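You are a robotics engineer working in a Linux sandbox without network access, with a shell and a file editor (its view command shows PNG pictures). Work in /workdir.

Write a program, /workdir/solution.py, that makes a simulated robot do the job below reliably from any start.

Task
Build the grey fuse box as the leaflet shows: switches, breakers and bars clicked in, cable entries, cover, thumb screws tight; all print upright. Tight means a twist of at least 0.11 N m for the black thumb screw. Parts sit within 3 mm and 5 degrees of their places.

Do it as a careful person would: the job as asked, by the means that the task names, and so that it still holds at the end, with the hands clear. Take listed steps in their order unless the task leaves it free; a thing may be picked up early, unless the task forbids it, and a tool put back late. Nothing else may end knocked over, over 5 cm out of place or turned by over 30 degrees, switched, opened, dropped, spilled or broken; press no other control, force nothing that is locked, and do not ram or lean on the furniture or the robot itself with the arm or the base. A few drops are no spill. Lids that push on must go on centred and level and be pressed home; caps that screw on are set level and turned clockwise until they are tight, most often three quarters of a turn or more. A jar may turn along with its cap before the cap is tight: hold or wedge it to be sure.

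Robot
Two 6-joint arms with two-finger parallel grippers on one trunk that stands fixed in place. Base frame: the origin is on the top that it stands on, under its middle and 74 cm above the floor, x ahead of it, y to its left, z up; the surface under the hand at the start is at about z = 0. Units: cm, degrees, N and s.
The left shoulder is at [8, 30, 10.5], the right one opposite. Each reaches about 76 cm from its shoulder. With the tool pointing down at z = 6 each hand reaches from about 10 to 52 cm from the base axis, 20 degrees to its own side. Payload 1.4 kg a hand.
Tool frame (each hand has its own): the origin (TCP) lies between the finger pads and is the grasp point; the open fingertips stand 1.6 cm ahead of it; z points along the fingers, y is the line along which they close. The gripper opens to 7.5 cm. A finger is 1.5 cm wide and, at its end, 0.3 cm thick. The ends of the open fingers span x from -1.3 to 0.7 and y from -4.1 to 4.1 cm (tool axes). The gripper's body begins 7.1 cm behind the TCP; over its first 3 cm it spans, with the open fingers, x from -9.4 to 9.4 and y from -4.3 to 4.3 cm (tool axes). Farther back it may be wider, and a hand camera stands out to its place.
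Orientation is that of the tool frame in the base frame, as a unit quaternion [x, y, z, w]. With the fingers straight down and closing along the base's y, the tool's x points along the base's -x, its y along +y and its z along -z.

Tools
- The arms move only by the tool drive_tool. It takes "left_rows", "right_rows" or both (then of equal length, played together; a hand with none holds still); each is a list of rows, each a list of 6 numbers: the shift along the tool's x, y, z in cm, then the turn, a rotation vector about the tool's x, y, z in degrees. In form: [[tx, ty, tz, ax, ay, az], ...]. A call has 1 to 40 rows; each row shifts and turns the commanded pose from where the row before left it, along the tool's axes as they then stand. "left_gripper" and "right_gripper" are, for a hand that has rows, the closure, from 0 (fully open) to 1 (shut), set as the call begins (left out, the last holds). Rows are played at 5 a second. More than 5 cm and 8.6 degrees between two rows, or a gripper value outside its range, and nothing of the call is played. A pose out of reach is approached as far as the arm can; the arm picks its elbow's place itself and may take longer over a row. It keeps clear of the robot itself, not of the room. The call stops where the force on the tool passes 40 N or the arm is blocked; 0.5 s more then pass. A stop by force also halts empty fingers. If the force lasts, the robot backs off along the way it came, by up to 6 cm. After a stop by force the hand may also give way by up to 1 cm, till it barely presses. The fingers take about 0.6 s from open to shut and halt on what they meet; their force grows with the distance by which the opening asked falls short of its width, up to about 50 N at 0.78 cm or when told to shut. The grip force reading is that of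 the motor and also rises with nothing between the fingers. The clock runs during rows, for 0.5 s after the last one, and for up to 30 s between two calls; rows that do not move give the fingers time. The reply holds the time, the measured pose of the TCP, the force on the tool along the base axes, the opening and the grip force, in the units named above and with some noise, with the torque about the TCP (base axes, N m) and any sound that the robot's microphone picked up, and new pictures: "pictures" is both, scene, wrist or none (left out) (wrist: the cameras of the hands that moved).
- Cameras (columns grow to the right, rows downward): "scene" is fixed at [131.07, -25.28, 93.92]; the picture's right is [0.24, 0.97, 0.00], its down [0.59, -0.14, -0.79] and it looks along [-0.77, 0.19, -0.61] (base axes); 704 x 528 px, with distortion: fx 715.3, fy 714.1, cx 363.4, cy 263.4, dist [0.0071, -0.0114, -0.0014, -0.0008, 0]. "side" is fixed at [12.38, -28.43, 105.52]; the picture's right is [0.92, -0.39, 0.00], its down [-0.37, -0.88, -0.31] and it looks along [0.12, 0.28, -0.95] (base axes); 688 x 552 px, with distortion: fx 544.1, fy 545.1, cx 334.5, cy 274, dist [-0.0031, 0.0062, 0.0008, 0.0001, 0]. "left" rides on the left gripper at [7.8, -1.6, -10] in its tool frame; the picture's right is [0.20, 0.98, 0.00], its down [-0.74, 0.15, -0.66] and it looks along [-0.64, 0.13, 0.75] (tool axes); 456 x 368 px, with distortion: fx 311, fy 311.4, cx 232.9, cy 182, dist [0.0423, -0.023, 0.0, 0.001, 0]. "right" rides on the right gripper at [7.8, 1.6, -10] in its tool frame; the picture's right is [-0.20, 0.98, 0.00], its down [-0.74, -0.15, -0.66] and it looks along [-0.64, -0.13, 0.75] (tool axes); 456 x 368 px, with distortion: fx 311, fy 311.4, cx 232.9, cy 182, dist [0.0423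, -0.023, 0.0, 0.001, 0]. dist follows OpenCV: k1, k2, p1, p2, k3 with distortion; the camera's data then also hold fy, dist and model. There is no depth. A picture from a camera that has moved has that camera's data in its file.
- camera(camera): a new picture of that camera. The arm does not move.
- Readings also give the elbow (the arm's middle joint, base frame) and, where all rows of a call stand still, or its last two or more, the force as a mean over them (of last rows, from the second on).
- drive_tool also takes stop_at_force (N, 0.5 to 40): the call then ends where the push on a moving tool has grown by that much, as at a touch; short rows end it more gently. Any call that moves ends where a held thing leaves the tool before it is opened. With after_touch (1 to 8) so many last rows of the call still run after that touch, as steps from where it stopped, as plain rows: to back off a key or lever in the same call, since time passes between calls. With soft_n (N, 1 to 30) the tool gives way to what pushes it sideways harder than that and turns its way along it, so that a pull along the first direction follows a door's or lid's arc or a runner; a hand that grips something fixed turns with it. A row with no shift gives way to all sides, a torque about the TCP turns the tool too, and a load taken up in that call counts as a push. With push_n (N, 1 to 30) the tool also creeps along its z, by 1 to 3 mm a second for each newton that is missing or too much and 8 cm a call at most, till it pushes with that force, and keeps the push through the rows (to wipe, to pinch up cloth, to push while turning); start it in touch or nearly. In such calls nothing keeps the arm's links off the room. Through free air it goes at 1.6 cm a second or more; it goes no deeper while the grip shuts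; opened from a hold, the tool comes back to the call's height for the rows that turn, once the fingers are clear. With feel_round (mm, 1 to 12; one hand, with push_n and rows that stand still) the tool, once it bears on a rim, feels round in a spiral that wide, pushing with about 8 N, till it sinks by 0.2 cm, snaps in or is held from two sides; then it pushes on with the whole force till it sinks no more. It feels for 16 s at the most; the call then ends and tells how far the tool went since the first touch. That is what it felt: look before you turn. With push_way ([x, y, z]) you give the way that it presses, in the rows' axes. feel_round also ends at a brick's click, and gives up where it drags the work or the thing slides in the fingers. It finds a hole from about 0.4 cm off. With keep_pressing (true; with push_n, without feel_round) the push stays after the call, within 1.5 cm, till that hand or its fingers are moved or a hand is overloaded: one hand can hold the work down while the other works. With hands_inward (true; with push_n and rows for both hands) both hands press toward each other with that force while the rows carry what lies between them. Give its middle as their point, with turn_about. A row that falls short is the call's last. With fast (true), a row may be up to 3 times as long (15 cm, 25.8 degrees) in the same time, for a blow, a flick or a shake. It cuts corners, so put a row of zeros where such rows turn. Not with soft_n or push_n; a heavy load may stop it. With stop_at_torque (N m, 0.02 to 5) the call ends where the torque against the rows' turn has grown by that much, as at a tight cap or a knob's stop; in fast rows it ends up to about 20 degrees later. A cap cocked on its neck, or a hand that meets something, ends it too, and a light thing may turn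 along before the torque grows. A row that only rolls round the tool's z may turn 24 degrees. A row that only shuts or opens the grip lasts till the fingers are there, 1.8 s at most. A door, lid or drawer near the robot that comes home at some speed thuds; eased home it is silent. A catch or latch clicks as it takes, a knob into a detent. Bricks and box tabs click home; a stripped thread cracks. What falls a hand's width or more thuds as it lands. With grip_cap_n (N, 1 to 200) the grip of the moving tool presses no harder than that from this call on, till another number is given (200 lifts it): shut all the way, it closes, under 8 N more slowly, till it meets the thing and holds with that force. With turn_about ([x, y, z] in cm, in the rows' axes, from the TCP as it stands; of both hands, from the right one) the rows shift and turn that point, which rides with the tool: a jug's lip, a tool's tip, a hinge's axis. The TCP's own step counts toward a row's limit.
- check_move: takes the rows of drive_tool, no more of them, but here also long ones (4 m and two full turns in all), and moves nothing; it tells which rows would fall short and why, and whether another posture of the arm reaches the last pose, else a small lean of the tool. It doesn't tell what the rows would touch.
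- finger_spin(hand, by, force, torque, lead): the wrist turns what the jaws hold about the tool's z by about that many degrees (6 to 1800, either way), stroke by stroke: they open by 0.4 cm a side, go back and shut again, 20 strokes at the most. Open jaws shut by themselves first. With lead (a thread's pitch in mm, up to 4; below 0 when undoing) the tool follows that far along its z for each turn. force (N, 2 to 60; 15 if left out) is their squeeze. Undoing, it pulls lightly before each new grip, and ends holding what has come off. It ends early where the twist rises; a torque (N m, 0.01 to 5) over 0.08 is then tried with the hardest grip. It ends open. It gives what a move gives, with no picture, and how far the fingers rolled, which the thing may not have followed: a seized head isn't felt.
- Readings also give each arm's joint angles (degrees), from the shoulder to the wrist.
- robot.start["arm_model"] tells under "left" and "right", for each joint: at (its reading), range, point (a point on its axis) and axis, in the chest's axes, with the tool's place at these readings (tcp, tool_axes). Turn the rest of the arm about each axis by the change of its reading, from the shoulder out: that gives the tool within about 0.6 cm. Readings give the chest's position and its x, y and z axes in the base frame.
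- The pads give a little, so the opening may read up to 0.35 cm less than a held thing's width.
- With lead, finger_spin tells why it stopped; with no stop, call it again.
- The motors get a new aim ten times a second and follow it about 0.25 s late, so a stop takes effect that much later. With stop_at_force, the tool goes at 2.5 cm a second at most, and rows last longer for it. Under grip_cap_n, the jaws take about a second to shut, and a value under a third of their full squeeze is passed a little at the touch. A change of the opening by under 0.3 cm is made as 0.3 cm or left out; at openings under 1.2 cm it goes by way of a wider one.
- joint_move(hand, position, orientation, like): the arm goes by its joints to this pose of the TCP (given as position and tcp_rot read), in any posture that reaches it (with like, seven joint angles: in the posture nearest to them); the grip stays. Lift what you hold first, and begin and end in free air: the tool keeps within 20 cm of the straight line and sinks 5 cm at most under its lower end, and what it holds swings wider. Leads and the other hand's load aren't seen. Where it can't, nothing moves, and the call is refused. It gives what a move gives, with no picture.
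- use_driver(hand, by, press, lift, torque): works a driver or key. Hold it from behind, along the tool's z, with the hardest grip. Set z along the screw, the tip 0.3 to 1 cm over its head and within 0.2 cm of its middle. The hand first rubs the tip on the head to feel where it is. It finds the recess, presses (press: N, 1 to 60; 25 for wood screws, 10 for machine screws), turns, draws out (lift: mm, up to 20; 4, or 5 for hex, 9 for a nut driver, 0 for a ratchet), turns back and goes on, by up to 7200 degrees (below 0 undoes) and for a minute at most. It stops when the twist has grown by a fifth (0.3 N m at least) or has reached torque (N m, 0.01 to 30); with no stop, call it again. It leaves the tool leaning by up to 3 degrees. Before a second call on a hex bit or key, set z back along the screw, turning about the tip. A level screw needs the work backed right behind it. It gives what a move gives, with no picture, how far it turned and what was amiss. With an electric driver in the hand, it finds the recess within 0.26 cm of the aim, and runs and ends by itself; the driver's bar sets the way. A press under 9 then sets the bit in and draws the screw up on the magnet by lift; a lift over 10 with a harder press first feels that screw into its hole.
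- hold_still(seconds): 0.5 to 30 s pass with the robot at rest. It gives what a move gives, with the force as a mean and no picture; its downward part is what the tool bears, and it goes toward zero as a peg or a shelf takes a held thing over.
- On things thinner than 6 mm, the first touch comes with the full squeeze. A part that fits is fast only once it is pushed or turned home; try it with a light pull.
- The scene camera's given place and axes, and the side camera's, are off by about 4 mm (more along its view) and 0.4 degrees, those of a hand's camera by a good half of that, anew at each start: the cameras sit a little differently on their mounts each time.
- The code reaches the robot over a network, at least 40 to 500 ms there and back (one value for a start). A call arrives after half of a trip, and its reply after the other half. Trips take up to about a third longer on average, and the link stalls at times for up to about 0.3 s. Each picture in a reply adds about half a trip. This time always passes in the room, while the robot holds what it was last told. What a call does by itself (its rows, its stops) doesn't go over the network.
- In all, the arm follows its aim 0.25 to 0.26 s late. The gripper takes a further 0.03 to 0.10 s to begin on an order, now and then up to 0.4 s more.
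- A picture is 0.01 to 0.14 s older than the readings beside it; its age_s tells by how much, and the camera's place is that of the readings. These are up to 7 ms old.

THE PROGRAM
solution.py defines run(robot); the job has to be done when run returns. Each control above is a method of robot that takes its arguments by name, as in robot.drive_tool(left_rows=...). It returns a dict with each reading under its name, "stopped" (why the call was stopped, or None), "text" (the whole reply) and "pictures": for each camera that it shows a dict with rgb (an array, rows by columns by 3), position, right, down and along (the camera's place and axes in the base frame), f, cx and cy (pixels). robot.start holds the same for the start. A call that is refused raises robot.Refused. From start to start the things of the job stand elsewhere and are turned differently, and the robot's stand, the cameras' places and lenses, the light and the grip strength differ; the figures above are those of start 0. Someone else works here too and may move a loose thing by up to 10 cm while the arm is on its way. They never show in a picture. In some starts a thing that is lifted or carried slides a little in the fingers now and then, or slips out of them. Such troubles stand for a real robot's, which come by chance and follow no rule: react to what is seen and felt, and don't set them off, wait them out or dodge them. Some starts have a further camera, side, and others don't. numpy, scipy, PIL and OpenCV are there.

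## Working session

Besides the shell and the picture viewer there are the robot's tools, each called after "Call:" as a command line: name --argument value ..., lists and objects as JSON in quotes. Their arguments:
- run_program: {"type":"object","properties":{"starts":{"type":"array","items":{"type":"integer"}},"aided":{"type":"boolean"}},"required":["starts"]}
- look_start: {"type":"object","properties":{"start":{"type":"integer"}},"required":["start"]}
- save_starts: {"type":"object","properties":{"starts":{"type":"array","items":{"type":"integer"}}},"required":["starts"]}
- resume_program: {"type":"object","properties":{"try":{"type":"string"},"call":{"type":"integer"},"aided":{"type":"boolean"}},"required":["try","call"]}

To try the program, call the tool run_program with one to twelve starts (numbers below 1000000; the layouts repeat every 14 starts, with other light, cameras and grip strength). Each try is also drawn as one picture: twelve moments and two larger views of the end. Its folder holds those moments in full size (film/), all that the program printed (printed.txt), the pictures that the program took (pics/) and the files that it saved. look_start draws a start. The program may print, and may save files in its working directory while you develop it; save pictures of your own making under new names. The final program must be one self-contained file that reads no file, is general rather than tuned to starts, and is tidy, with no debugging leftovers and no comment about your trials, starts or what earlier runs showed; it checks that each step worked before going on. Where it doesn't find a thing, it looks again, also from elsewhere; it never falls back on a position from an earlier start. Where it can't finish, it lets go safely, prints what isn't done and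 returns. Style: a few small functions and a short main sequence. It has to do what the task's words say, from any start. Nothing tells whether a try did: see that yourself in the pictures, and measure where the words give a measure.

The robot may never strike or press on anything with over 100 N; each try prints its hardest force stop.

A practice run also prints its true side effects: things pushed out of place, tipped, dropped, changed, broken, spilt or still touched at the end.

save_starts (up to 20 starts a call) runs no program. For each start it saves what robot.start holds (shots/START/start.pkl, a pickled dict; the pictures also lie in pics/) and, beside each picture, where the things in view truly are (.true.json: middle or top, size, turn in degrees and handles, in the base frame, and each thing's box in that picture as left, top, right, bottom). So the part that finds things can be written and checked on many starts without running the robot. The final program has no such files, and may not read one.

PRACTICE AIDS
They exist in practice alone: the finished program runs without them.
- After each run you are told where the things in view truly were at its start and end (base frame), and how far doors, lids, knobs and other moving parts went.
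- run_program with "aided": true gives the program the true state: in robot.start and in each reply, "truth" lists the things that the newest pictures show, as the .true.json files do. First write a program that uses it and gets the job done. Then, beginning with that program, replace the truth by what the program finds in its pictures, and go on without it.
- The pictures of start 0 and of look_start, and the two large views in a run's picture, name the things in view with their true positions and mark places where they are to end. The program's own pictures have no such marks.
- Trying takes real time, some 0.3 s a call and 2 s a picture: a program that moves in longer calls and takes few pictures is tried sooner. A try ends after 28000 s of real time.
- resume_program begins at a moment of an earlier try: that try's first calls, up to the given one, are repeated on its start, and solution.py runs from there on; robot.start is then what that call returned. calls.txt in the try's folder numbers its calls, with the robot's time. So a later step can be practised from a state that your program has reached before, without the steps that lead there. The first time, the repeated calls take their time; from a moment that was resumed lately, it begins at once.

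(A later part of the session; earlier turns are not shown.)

```bash
cd /workdir; cat src/i_job.py; cat dev/rig.py dev/exp7.py
```

```text
# ---------------------------------------------------------------- looking about

UNKNOWN = Shape([(block(8, 58, -46, 48, 0, 9.3), GREY), (prism(1, -34, 20, [(50, 0), (64, 27), (80, 27), (80, 0)]), GREY)], 5)
SURVEY = {"left": [(30, 36), (46, 36), (48, 20), (30, 20), (36, 3), (47, 4), (26, 2), (14, 14), (12, 0)],
          "right": [(16, -35), (30, -30), (44, -26), (52, -10), (34, 0), (24, -8), (20, -22), (12, -10)]}


class Scout:
    """Both arms and what they know of the bench."""
    bench = None

    def __init__(self, robot):
        self.arms = [Arm(robot, side) for side in SHOULDER]
        self.active, self.mishaps = self.arms[0], (Trouble, robot.Refused)

    def survey(self, relief, scatter=0):
        """Views of the whole bench, and more of its middle from different sides."""
        views = []
        for arm in self.arms:
            for spot in SURVEY[arm.side]:
                views.append(self.look_at(arm, np.r_[spot + np.random.uniform(-scatter, scatter, 2), 2], 31, relief))
            for count in range(3):
                views.append(self.look_at(arm, np.array([36, 1, 2]), 28, relief, views[len(views) - count:]))
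        return views

    def explore(self):
        """Finds the box, calibrates the arms on it and finds the parts."""
        relief = Relief([(UNKNOWN, pose()), (STAND, pose())])
        for arm in self.arms:
            arm.play(forward(arm.shoulder, sweep(arm, arm.q, raised(arm, arm.q, 6))))
            arm.travel(HOME[arm.side], relief)
        for scatter in range(4):
            try:
                views = self.survey(relief, scatter)
                self.bench = Bench(calibrate(self.arms, views), views)
                return self.bench.search(views)
            except self.mishaps as trouble:
                print("Looking again:", trouble)
                for arm in self.arms:
                    arm.adjust(np.zeros(9))
        raise Trouble("the fuse box is not to be found")

    def move(self, arm, goal, relief, **options):
        """Takes one arm to a posture, once the other is out of the way."""
        for other in self.arms:
            if other is not arm and np.abs(other.q - HOME[other.side]).max() > 12:
                other.travel(HOME[other.side], relief)
        self.active = arm
        arm.travel(goal, relief, **options)

    def look_at(self, arm, target, distance, relief, earlier=()):
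        goal = next(viewpoints(arm, target, distance, relief, earlier), None)
        if goal is None:
            raise Trouble("no clear place to look from")
        self.move(arm, goal, relief, opening=OPENING)
        return arm.look()

    def look_round(self, target, distance, count, earlier=()):
        arm = self.active if abs(target[1]) < 7 and target[0] < 45 else self.arms[int(target[1] < 0)]
        views, relief = [], self.bench.relief()
        for _ in range(count):
            views.append(self.look_at(arm, target, distance, relief, [*earlier, *views]))
        return views

    def examine(self, part):
        """Looks closely at a part from two sides, and tells whether it is there. What has gone is looked for nearby."""
        views = self.look_round(part.centre, 16 + part.kind.shape.radius, 2)
        found = self.bench.review(views, part)
        there = found.score > 0.3
        if there:
            part.pose, part.colour, part.score = found.pose, found.colour, found.score
            self.bench.parts = [other for other in self.bench.parts if other is part or overlap(other.item, part.item) < 0.3]
            part.pose = shift(z=-self.bench.hover(part, self.bench.relief(part))) @ part.pose
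        gone = [other for other in self.bench.gone(views) if other is not part] + [part] * (not there)
        for other in gone:
            views += self.look_round(other.centre, 32, 3)
            self.bench.parts.remove(other)
        if gone or any(self.bench.missing(kind) for kind in LOOSE):
            self.bench.search(views)
        return there

    def find(self, kind, colour, seat):
        """A loose part of this kind and colour, freshly seen; one that is at the seat comes first.

        If there is none, the bench is searched again, in the end also for the parts that are in doubt."""
        def rank(part):
            return 2 * (part.colour != colour) + 0.5 * part.failures - part.score - 20 * (norm(part.pose[:3, 3] - seat) < 4)

        for attempt in range(3):
            for part in sorted((part for part in self.bench.parts if part.kind is kind), key=rank):
                if part in self.bench.parts and (part.colour == colour or not self.bench.missing(kind)) and self.examine(part) and part.colour == colour:
                    return part
            if attempt or self.bench.missing(kind):
                views = self.survey(self.bench.relief(), 3)
                self.bench.parts = [part for part in self.bench.parts if not attempt or part.kind is not kind and part.score > 0.6]
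                self.bench.search(views)
        raise Trouble(f"no {kind.name} is to be found")

    def follow(self, view, part, spread=(0.5, 0.5, 0.3, 2, 2, 4), starts=None, axes=np.eye(3)):
        """Brings a part's pose up to date with a view; gives the share of its edges that show where they should."""
        best = None, -1
        for start in [part.pose] + view.likeliest(part.item, self.bench.items(part), 1.5) if starts is None else starts:
            (place,), score = fit([view], (part.item[0], start), self.bench.items(part), spread, (12, 7, 4, 3, 2), axes)
            best = (place, score) if score > best[1] + 0.04 else best
            if best[1] > 0.62:
                break
        part.pose, part.score = best
        return part.score

    def follow_box(self, view):
        old = self.bench.box.pose
        if self.follow(view, self.bench.box, (0.3, 0.3, 0.3, 0.5, 0.5, 0.7)) < 0.3:
            self.bench.box.pose = old
            raise Trouble("the fuse box is not where it was")

    def find_box(self):
        """Looks at the box from above; if it has moved, looks again and tries places far from the old one."""
        box, views = self.bench.box, []
        box.level()
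        for reach, swing in ((2, 2), (11, 20), (11, 40)):
            views += self.look_round(box.centre, 32, 1, views)
            old = box.pose
            if self.follow(views[-1], box, (1, 1, 0.3, 1, 1, 3), [old] + views[-1].likeliest(box.item, [], reach, swing)) > 0.4:
                return box.level()
            box.pose = old
        raise Trouble("the fuse box is not to be found")


# ---------------------------------------------------------------- handling parts

SLIDES = np.array([pose(turn(Y, swing), (x, 0, z + 1)) @ shift(z=-1) for x, z, swing in (
    (0, 0, 0), (0, 0.5, 0), (0.5, 0, 0), (-0.5, 0, 0), (0, 0, 12), (0, 0, -12), (0.5, 0.5, 0), (-0.5, 0.5, 0), (0, 1, 0), (0, -0.5, 0))])


class Fitter(Scout):
    """Takes parts to their seats. held is the pose of a part in the frame of the tool that holds it, gap its width there."""
    held = None

    def pick(self, part, hold):
        arm, relative = hold.arm, inv(part.pose) @ hold.tool
        self.move(arm, posture(arm, hold.tool @ shift(z=-BACK_OFF)), self.bench.relief(), opening=hold.opening)
        for back in (2.2, 0):
            view = arm.look()
            if self.follow(view, part) < 0.15 or part in self.bench.gone([view]):
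                raise Trouble(f"the {part.kind.name} has moved")
            arm.steer(part.pose @ relative @ shift(z=-back), min(0.2, 0.5 * hold.play + 0.05))
        offset = twist(inv(part.pose @ relative) @ arm.tool)
        if norm(offset[:3]) > 0.5:
            raise Trouble(f"the fingers met something beside the {part.kind.name}")
        offset *= (1, 0, 1, 0, 1, 0)
        self.held, self.gap = inv(hold.grip @ pose(turn(offset[3:]), offset[:3])), hold.width
        arm.grip(0)
        self.check_width(arm, part)
        arm.play(forward(arm.shoulder, np.array([raised(arm, arm.q, height) for height in (0.7, 1.5, 3)])))
        self.check_hold(arm, part)

    def check_width(self, arm, part):
        if not -0.55 < arm.width - self.gap < 0.25:
            raise Trouble(f"the {part.kind.name} is not rightly in the fingers")

    def check_hold(self, arm, part):
        """Looks how the part lies between the fingers, where it may have slid."""
        self.check_width(arm, part)
        view, tool, part.pose = arm.look(), arm.tool, arm.tool @ self.held
        self.follow(view, part, (0.4, 0.06, 0.4, 1, 6, 1), tool @ SLIDES @ self.held, tool[:3, :3])
        self.held = inv(tool) @ part.pose
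        return view

    def bring(self, arm, part, place):
        load = carry(self.held, part.kind.shape.points)
        self.move(arm, posture(arm, place @ inv(self.held)), self.bench.relief(part), load=load)

    def let_go(self, arm, opening):
        self.held = None
        arm.grip(opening)
        arm.play(forward(arm.shoulder, np.array([posture(arm, arm.tool @ shift(z=-back)) for back in (1, 2, 3, BACK_OFF)])))

    def park(self, part, hold):
        arm = hold.arm
        self.bring(arm, part, shift(z=2) @ hold.place)
        self.check_hold(arm, part)
        arm.steer(shift(z=-0.8) @ hold.place @ inv(self.held), give=0.8)
        part.pose = arm.tool @ self.held
        part.drop(self.bench.relief(part))
        self.let_go(arm, hold.opening)

    def recover(self, part, hold):
        """After a mishap: puts back what the hand still holds, and gets the hand clear."""
        arm = hold.arm
        try:
            if self.held is not None:
                self.check_width(arm, part)
                arm.steer(shift(z=1) @ arm.tool)
                return self.park(part, hold)
        except Trouble:
            part.pose = arm.tool @ self.held
            part.drop(self.bench.relief(part))
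        self.let_go(arm, arm.width + 1 if self.held is not None and arm.width > 0.2 else arm.width)

    def line_up(self, arm, part, seat):
        """Sees the held part and the box in one picture, and steers the part to a pose in the box's frame."""
        self.follow_box(self.check_hold(arm, part))
        return arm.steer(self.bench.box.pose @ seat @ inv(self.held), 0.1)

    def off_seat(self, place, seat):
        return twist(inv(self.bench.box.pose @ seat) @ place)

    def slip_in(self, arm, seat, side):
        """Gets a cable entry into its narrow cut-out: one corner first, sideways till it touches, then level."""
        corner = shift(1.74 * side)
        steps = [(-0.3, 3.3, 10), (-0.3, 2.3, 10), (-0.05, 2.3, 10), (0.2, 2.3, 10), (0.2, 2.1, 5), (0.15, 1.8, 1), (0.1, 1.4, 0)]
        path = [self.bench.box.pose @ seat @ shift(x * side, 0, z) @ corner @ pose(turn(Y, tilt * side)) @ inv(corner) @ inv(self.held)
                for x, z, tilt in steps]
        arm.steer(path[0], 0.1)
        arm.steer(path[1], 0.1, 0.6)
        arm.play(path[2:])

    def press_home(self, arm, part, seat):
        """Presses a part that is nearly in its seat; tells whether it clicked or, if it has no catch, went all the way."""
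        for force in part.kind.forces:
            if not (part.kind.clicks and arm.snapped):
                arm.push((arm.tool @ self.held)[:3, 3], force)
        print("   pressed", arm.snapped, self.off_seat(arm.tool @ self.held, seat))
        return arm.snapped if part.kind.clicks else self.off_seat(arm.tool @ self.held, seat)[2] < 0.4

    def push_in(self, arm, part, seat):
        """Lowers a part by sight and presses it home; where it catches, tries a little to each side."""
        for attempt, miss in enumerate(MISSES):
            aim = pose(place=miss) @ seat
            self.line_up(arm, part, aim @ shift(z=part.kind.way_in[2] - 0.4))
            if part.kind is ENTRY:
                self.slip_in(arm, seat, (-1) ** attempt)
            self.line_up(arm, part, aim)
            print("   lowered", self.off_seat(arm.tool @ self.held, seat))
            if self.off_seat(arm.tool @ self.held, seat)[2] < 0.8 and self.press_home(arm, part, seat):
                return True
            arm.steer(shift(z=0.6) @ arm.tool)

    def probe(self, arm, place):
        """Lowers the held screw from above a pose till it is stopped; gives where its tip was then."""
        arm.steer(shift(z=0.5) @ place @ inv(self.held), 0.1)
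        arm.steer(shift(z=-1.8) @ place @ inv(self.held), give=0.7, step=0.4)
        return (arm.touch @ self.held)[:3, 3]

    def rub(self, arm, mouth):
        """Slides the tip of a screw that is through the cover round on the post, till it drops in; the cover gives way."""
        start, arm.strain = arm.tool @ self.held, np.zeros(6)
        arm.nudge(shift(z=-0.55) @ arm.tool)
        for radius in 0.075 * np.sqrt(np.arange(1, 40)):
            tip = arm.tool @ self.held
            print("   X rub", tip[:3, 3] - mouth[:3, 3])
            if tip[2, 3] < mouth[2, 3] - 0.6:
                break
            spot = start[:3, 3] + radius * turn(Z, 2700 * radius) @ X
            if arm.nudge(pose(start[:3, :3], (*spot[:2], tip[2, 3])) @ inv(self.held)) > 1.5:
                break
        arm.ease()
        arm.steer(shift(z=-1.2) @ arm.tool, give=0.7, step=0.4)
        return (arm.touch @ self.held)[:3, 3]

    def feel_in(self, arm, part, seat):
        """Finds the hole for a screw. A touch on the cover beside it tells how far the tip is from the camera;
        then the tip hops to wherever the hole is likeliest, till it sinks through the cover."""
        for side in (0.9, -0.9, 0.9, -0.9):
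            self.line_up(arm, part, seat @ shift(z=MOUTH + 1))
            tip = self.probe(arm, pose(place=side * arm.tool[:3, 1]) @ self.bench.box.pose @ seat @ shift(z=MOUTH))
            rebound = (arm.tool @ self.held)[2, 3] - tip[2]
            view = self.check_hold(arm, part)
            self.follow_box(view)
            mouth, tip = self.bench.box.pose @ seat @ shift(z=MOUTH), part.pose[:3, 3]
            mouth = pose(place=tip - view.at_height(view.pixels(tip), mouth[2, 3] + rebound)) @ mouth
            spots = mouth[:3, 3] + 0.05 * (np.argwhere(np.ones((33, 33, 1))) - (16, 16, 0))
            odds = np.exp(-(norm(spots - mouth[:3, 3]) / 0.4) ** 2)
            print("   X mouth", mouth[:3, 3] - (self.bench.box.pose @ seat @ shift(z=MOUTH))[:3, 3], rebound)
            for _ in range(10):
                arm.play([shift(z=mouth[2, 3] + 0.5 - tip[2]) @ arm.tool])
                tip = self.probe(arm, pose(mouth[:3, :3], spots[odds.argmax()]))
                print("   X hop aim", spots[odds.argmax()][:2] - mouth[:2, 3], "tip", tip - mouth[:3, 3])
                if mouth[2, 3] - tip[2] > 0.22:
                    break
                odds *= 1 - 0.8 * np.exp(-(norm((spots - tip)[:, :2]) / 0.2) ** 2)
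            if 0.22 < mouth[2, 3] - tip[2] < 0.75:
                tip = self.rub(arm, mouth)
                print("   X rubbed", tip - mouth[:3, 3])
            if mouth[2, 3] - tip[2] >= 0.75:
                return True
            arm.steer(shift(z=1.2) @ arm.tool)

    def insert(self, part, hold, seat):
        arm, way_in = hold.arm, pose(place=part.kind.way_in)
        seat = min(seat @ part.kind.twins, key=lambda twin: np.abs(self.bench.box.pose @ twin - hold.place).max())
        self.bring(arm, part, hold.place @ way_in @ shift(z=2))
        self.line_up(arm, part, seat @ way_in)
        if not (self.feel_in if part.kind is SCREW else self.push_in)(arm, part, seat):
            arm.steer(self.bench.box.pose @ seat @ way_in @ inv(self.held))
            raise Trouble(f"the {part.kind.name} does not go in")
        part.pose = self.bench.box.pose @ seat
        self.let_go(arm, hold.opening)

    def sits(self, part, seat):
        """Whether a part, as last seen, is in a seat."""
        off = min(self.off_seat(part.pose, seat @ part.kind.twins), key=lambda off: norm(off[3:]))
        print("   sits?", off)
        return norm(off[:3]) < 0.7 and norm(off[3:5]) < 7 and (abs(off[5]) < 7 or part.kind is SCREW)

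    def advance(self, part, seat, tried):
        """Takes a part to its seat, or else to where it can be gripped better; tells whether it is now seated."""
        seats = self.bench.box.pose @ seat @ part.kind.twins
        first = hold = plan(self.bench, self.arms, part, seats, tried)
        arm = hold.arm
        try:
            self.pick(part, hold)
            hold, arm.snapped = plan(self.bench, self.arms, part, seats, tried, arm), False
            if not hold.seat:
                return self.park(part, hold)
            self.insert(part, hold, seat)
        except self.mishaps as trouble:
            print("Trouble:", trouble)
            part.failures += 1
            if not (hold.seat and part.kind.clicks and arm.snapped):
                return self.recover(part, first)
            self.let_go(arm, hold.opening)
        finally:
            tried.append(hold.tool)
        if part.kind.clicks:
            return True
        view = arm.look()
        self.follow_box(view)
        return self.follow(view, part) > (0.68 if part.kind is SCREW else 0.2) and self.sits(part, seat)


MOUTH = 0.95  # from the top of the cover down to the start of the thread
MISSES = [(0, 0, 0), (0, 0, 0), (-0.1, 0.1, 0), (0.1, -0.1, 0), (-0.1, -0.1, 0), (0.1, 0.1, 0)]
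LOOSE = (SWITCH, BREAKER, *BARS.values(), ENTRY, COVER, SCREW)
MODULES = ((SWITCH, RED, -6.3), (SWITCH, BLACK, -2.7), *((BREAKER, BLUE if slot < 3 else YELLOW, 1.8 * slot) for slot in range(5)))
STEPS = ([(kind, colour, shift(x, 0, 0.7)) for kind, colour, x in MODULES] + [(BARS[colour], colour, shift(x, 6.7, 0.4)) for colour, x in SOCKETS.items()]
         + [(ENTRY, BLACK, shift(x, -9.35, 0.8)) for x in (-4, 4)] + [(COVER, WHITE, shift(z=3.6))] + [(SCREW, BLACK, shift(*post, 5.35)) for post in POSTS])
"""dev harness: logging robot proxy, checkpoints, snapshots"""
from data import *
import core,sys,os,re,traceback
K={k.name:k for k in NAME.values()}
G=NS(n=0,last=None,F=None,truth=[],verbose=2,quiet=0,pic=0)
def sounds(r):
    t=' '.join(l for l in r['text'].split('\n') if not re.match(r'time_s|left_|right_|chest|(left|right) joints allow|stops so far',l))
    return re.sub(r' \((left|right) hand\): the force on the tool changed by as much as was asked.*?(?=heard|$)',' (touch) ',t)[:420]
_search=Bench.search
def search(self,views):
    n=len(self.parts); _search(self,views); print(' search of %d views:'%len(views),'; '.join('%s %.2f %s t%.0f'%(pname(p),p.score,p.centre.round(1),np.degrees(np.arccos(p.pose[2,2].clip(-1,1)))) for p in self.parts[n:]),'| missing',[k.name for k in LOOSE if self.missing(k)])
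class Proxy:
    def __init__(s,robot): s.r=robot; s.start=robot.start; s.Refused=robot.Refused
    def __getattr__(s,name):
        f=getattr(s.r,name)
        def call(**k):
            r=f(**k); G.n+=1
            if r.get('truth'): G.truth=r['truth']
            if name=='check_move' and 'every row' not in r['text'] and os.environ.get('CHK'): print('   check',r['text'][:110])
            if name=='finger_spin': print('   spin',k,r['text'].replace('\n',' ; ')[:1500])
            if name not in('camera','check_move'):
                G.last=r; G.lastn=G.n
                side='right' if 'right_rows' in k or k.get('hand')=='right' else 'left'
                snd=sounds(r)
                if G.verbose>1 or snd or r['stopped']:
                    o={a:b for a,b in k.items() if not a.endswith('_rows')}; rows=np.array(k.get(side+'_rows',np.zeros((0,6))))
                    print('   #%d %.0fs %s%d'%(G.n,r['time_s'],side[0],len(rows)),rows.sum(0)[:3],o or '','at',np.array(r[side+'_position']),'F',np.array(r[side+'_ft_force']),'w',r[side+'_gripper_width'],snd)
            return r
        return call
def state(F):
    B=F.bench
    return dict(arms=[{k:v for k,v in a.__dict__.items() if k not in('robot','reply')} for a in F.arms],box=B.box.pose,parts=[(p.kind.name,p.colour,p.pose,p.score) for p in B.parts],mounted=[(p.kind.name,p.colour,p.seat) for p in B.mounted],
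      rest={k:v for k,v in F.__dict__.items() if k not in('arms','bench','active','mishaps')},ground=getattr(B,'origin',B.box.pose),dir=G.dir)
def checkpoint(F,tag=''):
    if not os.path.exists('around.npz'): np.savez_compressed('around.npz',s=F.bench.surroundings.astype(np.float32),g=F.bench.ground.height)
    pickle.dump(state(F),open('ck%04d.pkl'%G.lastn,'wb')); print('== ck',G.lastn,tag)
def fill(B,D):
    B.box=Part(BOX,GREY,D['box']); B.parts=[]; B.mounted=[]
    for k,c,seat in D.get('mounted',[]): B.parts.append(p:=Part(K[k],c,D['box']@seat)); B.join(p,seat)
    for k,c,T,sc,*_ in D['parts']: B.parts.append(Part(K[k],c,T,sc))
    return B
def bench_of(v): return fill(Bench.__new__(Bench),v.D.state)
_join=Bench.join
def join(self,part,seat): part.seat=seat; _join(self,part,seat)
Bench.join=join
def restore(robot,d,n):
    D=pickle.load(open(f'{d}/ck{n:04d}.pkl','rb')); F=Fitter.__new__(Fitter); F.__dict__.update(D['rest']); F.arms=[]
    for a in D['arms']:
        A=Arm.__new__(Arm); A.snapped=False; A.__dict__.update(a); A.robot=robot; F.arms.append(A)
        if robot: A.take(robot.start)
    B=F.bench=Bench.__new__(Bench); Z_=np.load(d+'/around.npz'); B.surroundings=Z_['s']; B.ground=Relief([],Z_['g']); B.box=Part(BOX,GREY,D['box']); B.parts=[]
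    fill(B,D)
    G.n=G.lastn=n; G.F=F; F.active=F.arms[0]; F.mishaps=(Trouble,)
    return F
def look(self):
    r=self.robot.camera(camera=self.side); pic=dict(r['pictures'][self.side]); v=View(pic,self); v.n=G.n; self.snapped|='snap' in r['text']
    if 'heard' in r['text']: print('   camera heard',sounds(r))
    pic['rgb']=cv2.imencode('.jpg',pic['rgb'][...,::-1],[cv2.IMWRITE_JPEG_QUALITY,97,cv2.IMWRITE_JPEG_SAMPLING_FACTOR,cv2.IMWRITE_JPEG_SAMPLING_FACTOR_444])[1]
    pickle.dump(dict(side=self.side,reading=self.reading,width=self.width,mount=self.mount,offsets=self.offsets,shoulder=self.shoulder,pic=pic,truth=r.get('truth'),
        state=state(G.F) if G.F else None),open('v%04d.pkl'%G.n,'wb'))
    return v
def loadview(d,n):
    D=NS(**pickle.load(open(f'{d}/v{n:04d}.pkl','rb'))); a=Stub(); a.__dict__.update({k:getattr(D,k) for k in('side','reading','width','mount','offsets','shoulder')})
    D.pic['rgb']=cv2.imdecode(D.pic['rgb'],1)[...,::-1]; v=View(D.pic,a); v.n=n; v.D=D; return v
def desc(ch,kind): return ' | '.join('%s w%.1f (%.0f,%.0f t%.0f) T%.0f%s p%.1f'%(m.arm.side[0],m.width,*carry(m.place,kind.shape.centre)[:2],np.degrees(np.arccos(m.place[2,2].clip(-1,1))),np.degrees(np.arccos(-m.tool[2,2].clip(-1,1))),' SK%d'%m.skew if m.skew else '',m.play) for m in ch)
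def pname(p): return CN.get(p.colour,'')+' '+p.kind.name
def truth_of(p):
    T=[t for t in G.truth if kind_of(t) is K[p.kind.name]]
    if not T: return ''
    t=min(T,key=lambda t:norm(p.centre-t['centre'])); return 'TRUE %s %s y%d t%d'%(t['name'][:9],t['centre'],t['yaw'],t['tilt'])
_follow=Scout.follow
def follow(self,view,part,*a,**k):
    old=part.pose; c=part.centre; sc=_follow(self,view,part,*a,**k)
    if not G.quiet: note(view,part,old,sc)
    return sc
def note(view,part,old,sc):
    print('  v%d fit %s %.2f at'%(view.n,pname(part),sc),part.centre,'moved',part.centre-carry(old,part.kind.shape.centre),angles(part.pose[:3,:3]@old[:3,:3].T).round(1),truth_of(part))
    pickle.dump((part.kind.name,part.colour,old,part.pose,sc),open('fits%04d.pkl'%view.n,'ab'))
_check=Fitter.check_hold
def check_hold(self,arm,part):
    old=arm.tool@self.held; G.quiet=1
    try: v=_check(self,arm,part)
    finally: G.quiet=0
    note(v,part,old,part.score); return v
_plan=core.plan
def plan(B,arms,part,*a):
    h=_plan(B,arms,part,*a); print(' plan',pname(part),'c%.0f'%DEBUG[-2][-1],desc(DEBUG[-1],part.kind)); return h
_examine=Scout.examine
def examine(self,part):
    if G.last: checkpoint(self,pname(part))
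    c=part.centre; r=_examine(self,part); print(' examined v%d'%G.n,pname(part),'%.2f'%part.score,part.centre,'moved',part.centre-c,'t%.0f'%np.degrees(np.arccos(part.pose[2,2].clip(-1,1))),truth_of(part)); return r
def begin(robot):
    Bench.search=search; core.plan=plan; Fitter.check_hold=check_hold; Scout.examine=examine
    sys.stdout=open('log.txt','w',buffering=1); G.dir=os.getcwd()
    Arm.look=look; Scout.follow=follow
    return Proxy(robot)
from rig import *
class Late(BaseException): pass
_take=Arm.take
def take(self,reply):
    _take(self,reply)
    if reply['time_s']>G.cap: raise Late()
_probe=Fitter.probe
def probe(F,arm,place):
    r=_probe(F,arm,place); G.arm=arm
    if os.environ.get('NOLOOK'): return r
    T=arm.robot.camera(camera=arm.side)['truth']; t=[t for t in T if 'screw' in t['name']]; c=[t for t in T if 'grey fuse' in t['name'] or 'cover' in t['name']]
    if t and c:
        t=min(t,key=lambda t:norm(r-t['centre'])); b=c[0]; post=carry(pose(turn(Z,b['yaw']),(*b['centre'][:2],1.2))@G.seat,1.55*Z)
        print('   X    true',np.array(t['centre'])-post,'t',t['tilt'],'F',arm.force,b['name'][:4])
    return r
def run(robot):
    G.cap=4200; G.truth0=robot.start['truth']; robot=begin(robot); Arm.take=take; Fitter.probe=probe
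    F=Builder(robot); F.explore(); G.F=F
    try:
      for i in range(14):
        G.seat=STEPS[i][2]; DEBUG.clear()
        try: F.build(*STEPS[i]); print('DONE',STEPS[i][0].name,'%.0fs'%G.last['time_s'])
        except Exception: traceback.print_exc(limit=-3,file=sys.stdout); break
      F.rest()
    except Late: print('LATE')
```

```bash
cd /workdir; kill 10452; cat dev/lg.sh; W=210 dev/lg.sh 024_374 "." 955 70
```

```text
#!/bin/bash
# lg.sh run_start pattern [from] [n]
grep -nE "$2" /workdir/runs/${1/_/_start}/log.txt | sed -E 's/(chest|left_|right_)[a-z_ ]+:[^;]*; //g; s/black //g; s/thumb //g; s/cable //g; s/ +/ /g; s/\[ /[/g; s/core\.//' | cut -c1-${W:-150} | tail -n +${3:-1} | head -${4:-40}
955: #2005 1793s l7 [-1.97 -18.35 15.22] at [26.82 21.68 10.11] F [0.7 -0.7 0.9] w 7.5 
956: #2008 1796s l5 [3.44 0.07 1.33] at [28.89 25.14 9.7 ] F [-0.4 -1.7 -2.7] w 7.5 
957: examined v2009 green earth bar 0.71 [27.62 23.45 2.56] moved [-0.25 0.19 -0.02] t1 TRUE green ear [27.8, 23.2, 2.5] y-59 t0
958: plan green earth bar c14 l w7.0 (28,23 t1) T21 p0.2 | l w7.0 (43,-3 t0) T20 p0.2
959: #2026 1813s l21 [-0.64 -9.31 2. ] at [26.3 22.81 7.75] F [2.9 0.2 2.1] w 7.5 
960: v2027 fit green earth bar 0.80 at [27.84 23.24 2.43] moved [0.21 -0.22 -0.13] [-0.3 -0. 0.3] TRUE green ear [27.8, 23.2, 2.5] y-59 t0
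961: #2028 1814s l1 [-0.02 -0.08 0.64] at [26.53 22.84 7.41] F [-1.5 -0.4 1.1] w 7.5 
962: #2029 1816s l1 [0.01 -0.06 0.73] at [26.7 22.94 6.68] F [-0.8 0.5 0.4] w 7.5 
963: #2030 1817s l1 [-0.01 -0.08 0.72] at [27.03 23.15 5.88] F [-3.2 -0.8 -1.2] w 7.5 
964: #2031 1818s l1 [0.08 -0.12 0.56] at [27.16 23.1 5.39] F [-0.1 -1.2 1.5] w 7.5 
965: v2032 fit green earth bar 0.77 at [27.85 23.36 2.42] moved [0.01 0.12 -0.01] [-0.3 0. 0.3] TRUE green ear [27.8, 23.2, 2.5] y-59 t0
966: #2033 1819s l1 [-0.04 -0. 0.77] at [27.4 23.29 4.64] F [1.9 -3.6 0.5] w 7.5 
967: #2034 1820s l1 [-0.03 -0. 0.75] at [27.63 23.41 3.97] F [0. -0.6 1.1] w 7.5 
968: #2035 1822s l1 [-0.02 0.05 0.78] at [27.76 23.69 3.19] F [0.4 -1.6 1.7] w 7.5 
969: #2036 1823s l3 [0. 0. 0.] {'grip_cap_n': 200, 'left_gripper': 1.0} at [27.73 23.65 3.2 ] F [-1.2 0.6 -0.5] w 6.89 
970: #2037 1825s l3 [-0.92 0.13 -2.85] at [27.51 23.76 5.77] F [0.3 0.1 -3. ] w 6.89 
971: v2038 fit green earth bar 0.73 at [27.53 23.5 4.97] moved [-0.01 0. -0. ] [-0.4 0.9 -0.1] TRUE green ear [27.5, 23.3, 5.1] y-59 t1
972: plan green earth bar c9 l w7.1 (43,-3 t0) T21 p0.2
973: #2040 1834s l14 [-6.28 -29.84 -0.18] at [43.46 -1.78 7.17] F [6.3 -6.1 2.1] w 6.89 
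974: v2041 fit green earth bar 0.65 at [43.34 -2.67 6.53] moved [0.03 0.01 -0.02] [-0.1 -0.6 0. ] TRUE green ear [43.1, -2.6, 6.3] y-90 t0
975: v2041 fit box 0.37 at [36.35 -0.25 5.43] moved [-0.06 -0.45 0.1 ] [-0.1 -0.6 -0.1] TRUE grey fuse [36.0, 0.0, 4.2] y-90 t0
976: #2042 1836s l1 [0.29 -0.12 0.59] at [43.41 -1.81 6.65] F [10.2 -8.4 1.8] w 6.89 
977: #2043 1838s l1 [0.32 -0.16 0.65] at [43.19 -1.95 5.84] F [-3. 3.1 -0.9] w 6.89 
978: #2044 1838s l1 [0.18 -0.16 0.61] at [43.28 -2.1 5.76] F [0.8 1.4 0.2] w 6.89 
979: #2045 1840s l1 [0.24 -0. 0.51] at [43.24 -2.04 4.92] F [5.3 -3.4 1.2] w 6.89 
980: #2046 1840s l1 [-0.05 -0.04 -0.28] at [43.19 -2.06 4.83] F [4.1 -2.4 0.3] w 6.89 
981: #2047 1842s l1 [-0.13 -0.02 -0.35] at [43.16 -2.08 5.23] F [-9.4 9.2 -2.8] w 6.89 
982: v2048 fit green earth bar 0.00 at [43.03 -2.99 4.58] moved [0. 0. 0.] [0. 0. 0.] TRUE green ear [42.8, -2.9, 4.4] y-90 t0
983: v2048 fit box 0.31 at [36.29 -0.22 5.4 ] moved [-0.06 0.03 -0.02] [-0. 0.2 -0.3] TRUE grey fuse [36.0, 0.0, 4.2] y-90 t0
984: #2049 1844s l1 [0.17 -0.03 0.44] at [43.14 -2.18 5.01] F [1.6 -1.9 1.4] w 6.89 
985: #2050 1845s l1 [0.08 0.07 0.24] at [43.12 -2.11 4.69] F [8.5 -8.2 1.3] w 6.89 
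986: v2051 fit green earth bar 0.00 at [43. -3.02 4.05] moved [0. 0. 0.] [0. 0. 0.] TRUE green ear [42.8, -2.9, 3.7] y-91 t0
987: v2051 fit box 0.18 at [36.37 -0.21 5.39] moved [0.08 0.01 -0.01] [0.2 0.2 -0.1] TRUE grey fuse [36.0, 0.0, 4.2] y-90 t0
988:Trouble: the fuse box is not where it was
989: #2052 1847s l1 [-0.15 0.01 -0.48] at [43.05 -2.01 4.79] F [-1.9 1.8 -2.5] w 6.89 
990: #2053 1848s l1 [-0.17 -0.04 -0.42] at [43.18 -2. 5.37] F [-8.5 8.6 -3.4] w 6.89 
991: #2054 1849s l1 [-0.04 -0.1 -0.33] at [43.19 -2.19 5.7 ] F [4.9 -4.9 1.6] w 6.89 
992: #2055 1853s l15 [7.68 29.99 -1.36] at [27.52 23.54 5.52] F [1.1 -2.2 1. ] w 6.89 
993: v2056 fit green earth bar 0.71 at [27.56 23.27 4.74] moved [-0.02 -0.01 0.01] [-0.3 0.6 -0. ] TRUE green ear [27.4, 23.1, 4.9] y-60 t1
994: #2057 1855s l1 [0.2 -0.01 0.72] at [27.45 23.5 4.86] F [0.3 -0.1 0.8] w 6.89 
995: #2058 1856s l1 [0.18 0. 0.76] at [27.56 23.58 4.2 ] F [-1.2 -1. 0.8] w 6.89 
996: #2059 1857s l1 [0.16 0.01 0.54] at [27.61 23.56 3.54] F [-1.7 1.7 -0.5] w 6.89 
997: #2060 1858s l1 [0.15 0.05 0.49] at [27.65 23.73 3.2 ] F [2. -2.2 4.1] w 6.89 
998: #2061 1859s l1 [0.3 -0. 0.62] at [27.61 23.63 3.18] F [-0.1 0. 8.9] w 6.89 
999: #2062 1860s l1 [-0.35 -0.12 -0.9 ] at [27.61 23.64 3.2 ] F [-0.4 -1.5 -0.9] w 6.89 
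1000: #2063 1862s l3 [0. 0. 0.] {'grip_cap_n': 200, 'left_gripper': 0.0} at [27.6 23.62 3.19] F [1.3 -0.9 0.5] w 7.5 
1001: #2064 1863s l4 [0.11 0.25 -4.48] at [26.18 22.89 7.22] F [-0.2 0.7 -2.9] w 7.5 
1002: #2066 1867s l10 [8.09 -21.04 -12.61] at [37.94 5.98 23.93] F [-5.4 0.9 -4.3] w 7.5 
1003: v2067 fit box 0.61 at [36.02 0. 5.28] moved [-0.29 0.23 -0.05] [0.4 0.2 0.1] TRUE grey fuse [36.0, 0.0, 4.2] y-90 t0
1004:== ck 2066 green earth bar
1005: #2069 1872s l8 [-25.88 7.59 0.69] at [26.81 25.1 9.51] F [1.8 -0.4 2.8] w 7.5 
1006: #2072 1875s l6 [0.08 3.33 0.68] at [23.96 23.39 8.25] F [0.5 3.3 1.8] w 7.5 
1007: examined v2073 green earth bar 0.68 [27.53 23.23 2.56] moved [-0.14 -0.14 0.02] t1 TRUE green ear [27.6, 23.2, 2.5] y-60 t0
1008: plan green earth bar c15 l w0.9 (28,23 t1) T19 p1.0 | l w0.9 (43,-3 t0) T20 p0.3
1009: #2090 1892s l22 [-2.01 2.72 -0.55] {'left_gripper': 0.5866666666666667} at [26.67 24.77 8.81] F [2.1 1.2 1.1] w 3.05 
1010: v2091 fit green earth bar 0.89 at [27.43 23.33 2.57] moved [-0.1 0.09 0.02] [0.7 -0.9 -0.3] TRUE green ear [27.6, 23.2, 2.5] y-60 t0
1011: #2092 1893s l1 [0.04 0.04 0.72] at [26.75 24.71 8.19] F [1.2 0.8 1.6] w 3.05 
1012: #2093 1894s l1 [0.02 0.01 0.78] at [26.76 24.48 7.32] F [2. -0.6 1.5] w 3.05 
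1013: #2094 1895s l1 [-0.01 0.08 0.66] at [26.95 24.25 6.87] F [0.4 1.1 0.6] w 3.05 
1014: #2095 1896s l1 [0.15 0.01 0.14] at [26.96 24.29 6.71] F [0.2 0.7 1.6] w 3.05 
1015: v2096 fit green earth bar 0.90 at [27.43 23.39 2.58] moved [0. 0.06 0.01] [0.4 -0.5 0.3] TRUE green ear [27.6, 23.2, 2.5] y-60 t0
1016: #2097 1898s l1 [0.03 0.04 0.73] at [27.12 24.23 5.92] F [0.6 1.7 1. ] w 3.05 
1017: #2098 1899s l1 [-0.01 -0.03 0.7 ] at [27.07 23.98 5.22] F [0.5 0.9 -0.2] w 3.05 
1018: #2099 1900s l1 [-0.05 0.09 0.66] at [27.26 23.83 4.65] F [-0.2 1.6 2.4] w 3.05 
1019: #2100 1902s l3 [0. 0. 0.] {'grip_cap_n': 200, 'left_gripper': 1.0} at [27.25 23.85 4.62] F [0.2 -0.3 0.9] w 0.78 
1020: #2101 1903s l3 [-0.85 -0.12 -2.87] at [27.07 23.99 7.09] F [-3.5 -0.8 -3.3] w 0.78 
1021: v2102 fit green earth bar 0.80 at [27.3 23.46 4.98] moved [0.07 -0.13 -0.01] [-0.6 -0.3 0. ] TRUE green ear [27.4, 23.3, 5.0] y-59 t1
1022: plan green earth bar c8 l w1.0 (43,-3 t0) T19 p0.2
1023: #2104 1912s l13 [-28.92 6.4 7.66] at [43.01 -1.35 9.28] F [2.5 -2.2 0.9] w 0.78 
1024: v2105 fit green earth bar 0.68 at [42.84 -2.71 7.25] moved [0.01 -0.03 -0.04] [-0.3 -0.1 -0.2] TRUE green ear [43.2, -2.8, 6.6] y-90 t1
```

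```bash
cd /workdir; W=200 dev/lg.sh 024_374 "." 1085 10 | head -0; grep -nE "DONE|Trouble|plan |pressed|lowered" runs/024_start374/log.txt | sed -n '/DONE earth/,$p' | cut -c1-170 | head -50
```

```text
1047:DONE earth bar 1939s
1056: plan black cable entry c11 l w1.4 (16,-24 t2) T24 SK-10 p0.4 | l w1.4 (27,4 t0) T20 p0.6
1069:Trouble: the hand is too near the robot's body
1080: plan black cable entry c23 r w2.8 (19,-31 t89) T8 p0.4 | r w2.8 (17,-9 t90) T10 p0.4 | l w4.4 (17,-9 t90) T40 p0.4 | l w4.4 (27,28 t10) T40 p0.6 | l w1.4 (27,28 t10
1094: plan black cable entry c20 r w2.9 (16,-9 t90) T10 p0.4 | r w4.4 (16,-9 t90) T30 p0.4 | r w4.4 (27,26 t10) T50 p0.4 | l w1.4 (27,26 t10) T10 p0.6 | l w1.4 (27,4 t0) 
1113: plan black cable entry c23 r w4.4 (16,-8 t90) T10 p0.4 | r w4.4 (16,-9 t90) T10 p0.4 | r w4.4 (16,-9 t90) T30 p0.4 | r w4.4 (27,22 t10) T50 p0.4 | l w1.4 (27,22 t10
1127: plan black cable entry c21 r w4.5 (17,-14 t90) T10 p0.2 | l w4.4 (17,-14 t90) T40 p0.4 | l w4.4 (27,22 t10) T40 p0.6 | l w1.4 (27,22 t10) T10 p0.6 | l w1.4 (27,4 t0
1146: plan black cable entry c18 l w4.4 (17,-15 t91) T41 p0.2 | l w4.4 (27,29 t10) T40 p0.6 | l w1.4 (27,29 t10) T10 p0.6 | l w1.4 (27,4 t0) T0 p0.4
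1162: plan black cable entry c12 l w4.5 (25,34 t10) T41 p0.6 | l w1.4 (25,34 t10) T10 p0.6 | l w1.4 (27,4 t0) T0 p0.4
1180: plan black cable entry c7 l w1.4 (25,34 t1) T1 p0.6 | l w1.4 (27,4 t0) T0 p0.4
1195: plan black cable entry c6 l w1.5 (27,4 t0) T1 p0.4
1220:   lowered [ 0.08 -0.14  2.63 -0.29  1.22  0.51]
1246:   lowered [ 0.07 -0.01  2.7  -1.25 -0.26 -0.55]
1268:   lowered [-0.48  0.07  2.59 -1.01  1.97 -0.27]
1290:   lowered [ 0.64  0.14  2.58 -1.08 -1.09  0.26]
1313:   lowered [ 0.59  0.11  2.6  -0.74 -0.64 -0.12]
1337:   lowered [ 0.01 -0.06  1.71 -0.57 -0.41  0.36]
1344:Trouble: the cable entry does not go in
1359:Trouble: the fuse box is not to be found
1366:Trouble: the fuse box is not to be found
1373:Trouble: the fuse box is not to be found
1380:Trouble: the fuse box is not to be found
1387:Trouble: the fuse box is not to be found
1394:Trouble: the fuse box is not to be found
1401:Trouble: the fuse box is not to be found
1408:Trouble: the fuse box is not to be found
1415:Trouble: the fuse box is not to be found
1422:Trouble: the fuse box is not to be found
1429:Trouble: the fuse box is not to be found
1436:Trouble: the fuse box is not to be found
1443:Trouble: the fuse box is not to be found
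1450:Trouble: the fuse box is not to be found
1457:Trouble: the fuse box is not to be found
1464:Trouble: the fuse box is not to be found
1471:Trouble: the fuse box is not to be found
1478:Trouble: the fuse box is not to be found
1485:Trouble: the fuse box is not to be found
1492:Trouble: the fuse box is not to be found
1495:    try: F.build(*STEPS[i]); print('DONE',STEPS[i][0].name,'%.0fs'%G.last['time_s'])
1498:    raise Trouble(f"the {kind.name} could not be mounted")
1499:core.Trouble: the cable entry could not be mounted
```

```bash
cd /workdir; W=175 dev/lg.sh 024_374 "." 1180 66
```

```text
1180: plan entry c7 l w1.4 (25,34 t1) T1 p0.6 | l w1.4 (27,4 t0) T0 p0.4
1181: #2385 2238s l6 [-1.56 -0.18 0.6 ] {'left_gripper': 0.52} at [25.52 32.99 8.13] F [-4.2 -2.2 -2.3] w 3.61 
1182: v2386 fit entry 0.74 at [25.33 33.77 2.54] moved [-0.13 0.06 -0.07] [-0.1 0.1 -0.1] TRUE cab [25.5, 33.7, 2.6] y-139 t180
1183: #2387 2239s l1 [-0.08 0.03 0.7 ] at [25.72 33.04 7.66] F [-0.7 0.3 1. ] w 3.61 
1184: #2388 2240s l1 [-0.01 0.08 0.55] at [25.59 33.1 7.14] F [2.3 -0.2 1.3] w 3.61 
1185: #2389 2241s l1 [-0.03 0.06 0.57] at [25.51 33.1 6.61] F [1.1 0.5 1.2] w 3.61 
1186: #2390 2242s l1 [-0.09 0.07 0.6 ] at [25.41 33.23 5.89] F [0.6 -0.1 0.8] w 3.61 
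1187: v2391 fit entry 0.73 at [25.4 33.79 2.51] moved [0.07 0.02 -0.03] [-0.3 -0.1 0.1] TRUE cab [25.5, 33.7, 2.6] y-139 t180
1188: #2392 2244s l1 [-0.07 -0.05 0.7 ] at [25.5 33.23 5.16] F [-0.3 -0.2 2.3] w 3.61 
1189: #2393 2245s l1 [-0.05 -0.03 0.68] at [25.48 33.29 4.42] F [4.8 -0.7 0.1] w 3.61 
1190: #2394 2246s l1 [-0.04 -0.09 0.63] at [25.57 33.27 3.98] F [-0.4 -0.3 1.2] w 3.61 
1191: #2395 2247s l1 [0.05 -0. 0.2 ] at [25.57 33.2 3.69] F [-3.9 -0.3 0.7] w 3.61 
1192: #2396 2249s l3 [0. 0. 0.] {'grip_cap_n': 200, 'left_gripper': 1.0} at [25.49 33.21 3.62] F [0.9 -0.3 1.1] w 1.32 
1193: #2397 2250s l3 [0.21 0.08 -2.99] at [25.37 33.3 6.32] F [-0.6 -0.5 -1. ] w 1.32 
1194: v2398 fit entry 0.64 at [25.24 33.89 5.16] moved [0.03 0.04 0.04] [0.1 -0.2 -0.1] TRUE cab [25.4, 33.8, 5.3] y-139 t180
1195: plan entry c6 l w1.5 (27,4 t0) T1 p0.4
1196: #2400 2261s l18 [-13.21 -25.3 -4.54] at [27.04 5.24 10.66] F [1.1 -0.7 1.9] w 1.32 
1197: v2401 fit entry 0.69 at [26.58 3.86 9.61] moved [0. -0.01 -0.03] [0. 0.1 -0. ] TRUE cab [26.5, 3.8, 9.5] y90 t179
1198: v2401 fit box 0.56 at [36.11 0.11 5.51] moved [0.1 0.12 0.18] [-0.1 -0. -0.2] TRUE grey fuse [36.0, 0.0, 4.2] y-90 t0
1199: #2402 2264s l1 [0.04 0.08 0.77] at [27.06 5.36 9.95] F [0.6 -1. 1.6] w 1.32 
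1200: #2403 2265s l1 [0. 0.07 0.54] at [27.1 5.35 9.25] F [0.2 -1.2 0.8] w 1.32 
1201: #2404 2266s l1 [0.03 0.08 0.46] at [27.17 5.39 8.83] F [2. -3.8 2.4] w 1.32 
1202: #2405 2267s l1 [0.05 0.06 0.49] at [27.24 5.51 8.42] F [0. -1.5 0.9] w 1.32 
1203: v2406 fit entry 0.71 at [26.77 4.15 7.36] moved [-0. 0. 0.] [0. -0.1 -0. ] TRUE cab [26.6, 4.0, 7.3] y90 t179
1204: v2406 fit box 0.54 at [36.19 0.23 5.48] moved [0.08 0.12 -0.03] [-0. 0.2 0.2] TRUE grey fuse [36.0, 0.0, 4.2] y-90 t0
1205: #2407 2270s l1 [0. 0.07 0.48] at [27.37 5.51 8. ] F [-0.4 -0.2 1.5] w 1.32 
1206: #2408 2271s l1 [0.03 -0.08 0.07] at [27.3 5.55 7.84] F [0.9 -1.1 1.1] w 1.32 
1207: #2409 2272s l1 [0. -0.02 -0.09] at [27.18 5.57 7.7 ] F [-1.4 2.2 0.1] w 1.32 
1208: #2410 2273s l1 [-0.02 0.09 -0.24] at [27.24 5.64 7.72] F [0.5 -0.9 -0.1] w 1.32 
1209: #2411 2274s l1 [0.03 -0.02 -0.12] at [27.34 5.56 8.01] F [2.3 -2.9 -0.1] w 1.32 
1210: #2412 2275s l1 [0.12 -0.13 0.04] at [27.18 5.65 7.96] F [2.3 -2.7 1.5] w 1.32 
1211: #2413 2276s l1 [0.07 0.04 0.49] at [27.12 5.78 7.48] F [4.1 -5.8 1.2] w 1.32 
1212: #2414 2277s l1 [-0.05 0.11 0.51] at [27.15 5.65 7.05] F [3.6 -4.2 0.9] w 1.32 
1213: #2415 2278s l1 [0.03 0.06 0.07] at [27.16 5.7 7.03] F [3.6 -2.8 0.2] w 1.32 
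1214: #2416 2280s l5 [-0.04 0.16 0.96] at [27.26 5.5 7.2 ] F [-0.3 -0.9 6.7] w 1.32 
1215: v2417 fit entry 0.66 at [26.81 4.11 6.17] moved [-0. 0. 0.01] [-0.2 0.1 -0.1] TRUE cab [26.7, 4.1, 6.1] y90 t178
1216: v2417 fit box 0.49 at [36.08 0.07 5.5 ] moved [-0.11 -0.16 0.02] [0.1 -0.2 -0.2] TRUE grey fuse [36.0, 0.0, 4.2] y-90 t0
1217: #2418 2283s l1 [-0.04 0.01 0.64] at [27.28 5.51 7.18] F [-0.4 -0.2 10.2] w 1.32 
1218: #2419 2284s l1 [-0.04 0. 0.64] at [27.23 5.46 7.18] F [-0.4 0.1 12.9] w 1.32 
1219: #2420 2285s l1 [0.09 -0.05 -1.26] at [27.3 5.54 7.23] F [-2.9 3.7 2.7] w 1.32 
1220: lowered [0.08 -0.14 2.63 -0.29 1.22 0.51]
1221: #2421 2286s l1 [0.02 -0.02 -0.6 ] at [27.25 5.51 7.24] F [-3.5 4.9 1.4] w 1.32 
1222: #2422 2288s l1 [0.05 0.03 -0.59] at [27.34 5.48 7.57] F [-2. 3.7 -1.1] w 1.32 
1223: #2423 2289s l1 [0.07 -0.05 -0.26] at [27.35 5.59 7.62] F [1.9 0.1 0.3] w 1.32 
1224: #2424 2290s l1 [-0.04 -0.06 -0.21] at [27.37 5.62 7.62] F [2.6 -3.3 0.3] w 1.32 
1225: #2425 2291s l1 [0. 0.13 1.27] at [27.41 5.54 7.29] F [-0.5 3.2 3. ] w 1.32 
1226: v2426 fit entry 0.65 at [26.96 4.17 6.25] moved [-0. 0. 0.] [-0.2 0.1 -0. ] TRUE cab [26.9, 4.1, 6.2] y91 t179
1227: v2426 fit box 0.50 at [36.11 0.13 5.49] moved [0.03 0.06 -0.01] [-0. 0.1 0. ] TRUE grey fuse [36.0, 0.0, 4.2] y-90 t0
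1228: #2427 2294s l1 [-0.05 -0.21 -0.64] at [27.32 5.52 7.38] F [1.9 -1.4 0.1] w 1.32 
1229: #2428 2295s l1 [-0.02 -0.12 -0.55] at [27.21 5.61 7.51] F [-1.4 2. -0.4] w 1.32 
1230: #2429 2296s l1 [-0.13 -0.01 -0.43] at [27.21 5.4 7.69] F [2.8 -4.1 0.3] w 1.32 
1231: #2430 2297s l1 [0.11 0.11 1.21] at [27.25 5.42 7.06] F [0.2 -1. 2. ] w 1.32 
1232: #2431 2298s l1 [-0.02 -0. -0.68] at [27.3 5.46 7.44] F [-4.4 6.4 -1.8] w 1.32 
1233: #2432 2299s l1 [-0.01 -0.02 -0.5 ] at [27.27 5.32 7.9 ] F [-2.6 4.7 -1.7] w 1.32 
1234: #2433 2300s l1 [0.06 0.03 -0.52] at [27.29 5.28 8.54] F [-3.9 7.3 -2.8] w 1.32 
1235: #2434 2301s l1 [-0.03 0.03 0.11] at [27.35 5.21 8.54] F [0.3 -0.8 0.3] w 1.32 
1236: #2435 2302s l1 [0.03 -0.03 0.13] at [27.33 5.24 8.46] F [-0.3 1.1 0.1] w 1.32 
1237: #2436 2303s l1 [-0.11 0.01 0.51] at [27.33 5.25 8.03] F [1.1 -1.1 0.8] w 1.32 
1238: #2437 2304s l1 [-0.12 0. 0.6 ] at [27.38 5.23 7.94] F [2.9 -3.7 5.8] w 1.32 
1239: #2438 2305s l1 [0.1 0.05 -0.61] at [27.35 5.27 8.01] F [1.8 -3.2 0.9] w 1.32 
1240: #2439 2307s l5 [-0.26 -0.06 1.94] at [27.3 5.6 7.29] F [0.5 -3. 8.6] w 1.32 
1241: v2440 fit entry 0.68 at [26.84 4.24 6.25] moved [-0. 0. 0.] [0.1 0. -0. ] TRUE cab [26.7, 4.2, 6.2] y90 t179
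1242: v2440 fit box 0.49 at [36.14 0.18 5.46] moved [0.03 0.05 -0.02] [-0.1 0. 0.2] TRUE grey fuse [36.0, 0.0, 4.2] y-90 t0
1243: #2441 2310s l1 [-0.07 -0.01 0.67] at [27.3 5.59 7.25] F [0. -1.3 12.8] w 1.32 
1244: #2442 2311s l1 [-0.07 -0.01 0.66] at [27.28 5.59 7.22] F [0.2 -2.9 15.3] w 1.32 
1245: #2443 2313s l1 [0.16 -0.03 -1.26] at [27.21 5.54 7.28] F [-2.9 4.9 5.3] w 1.32 
```

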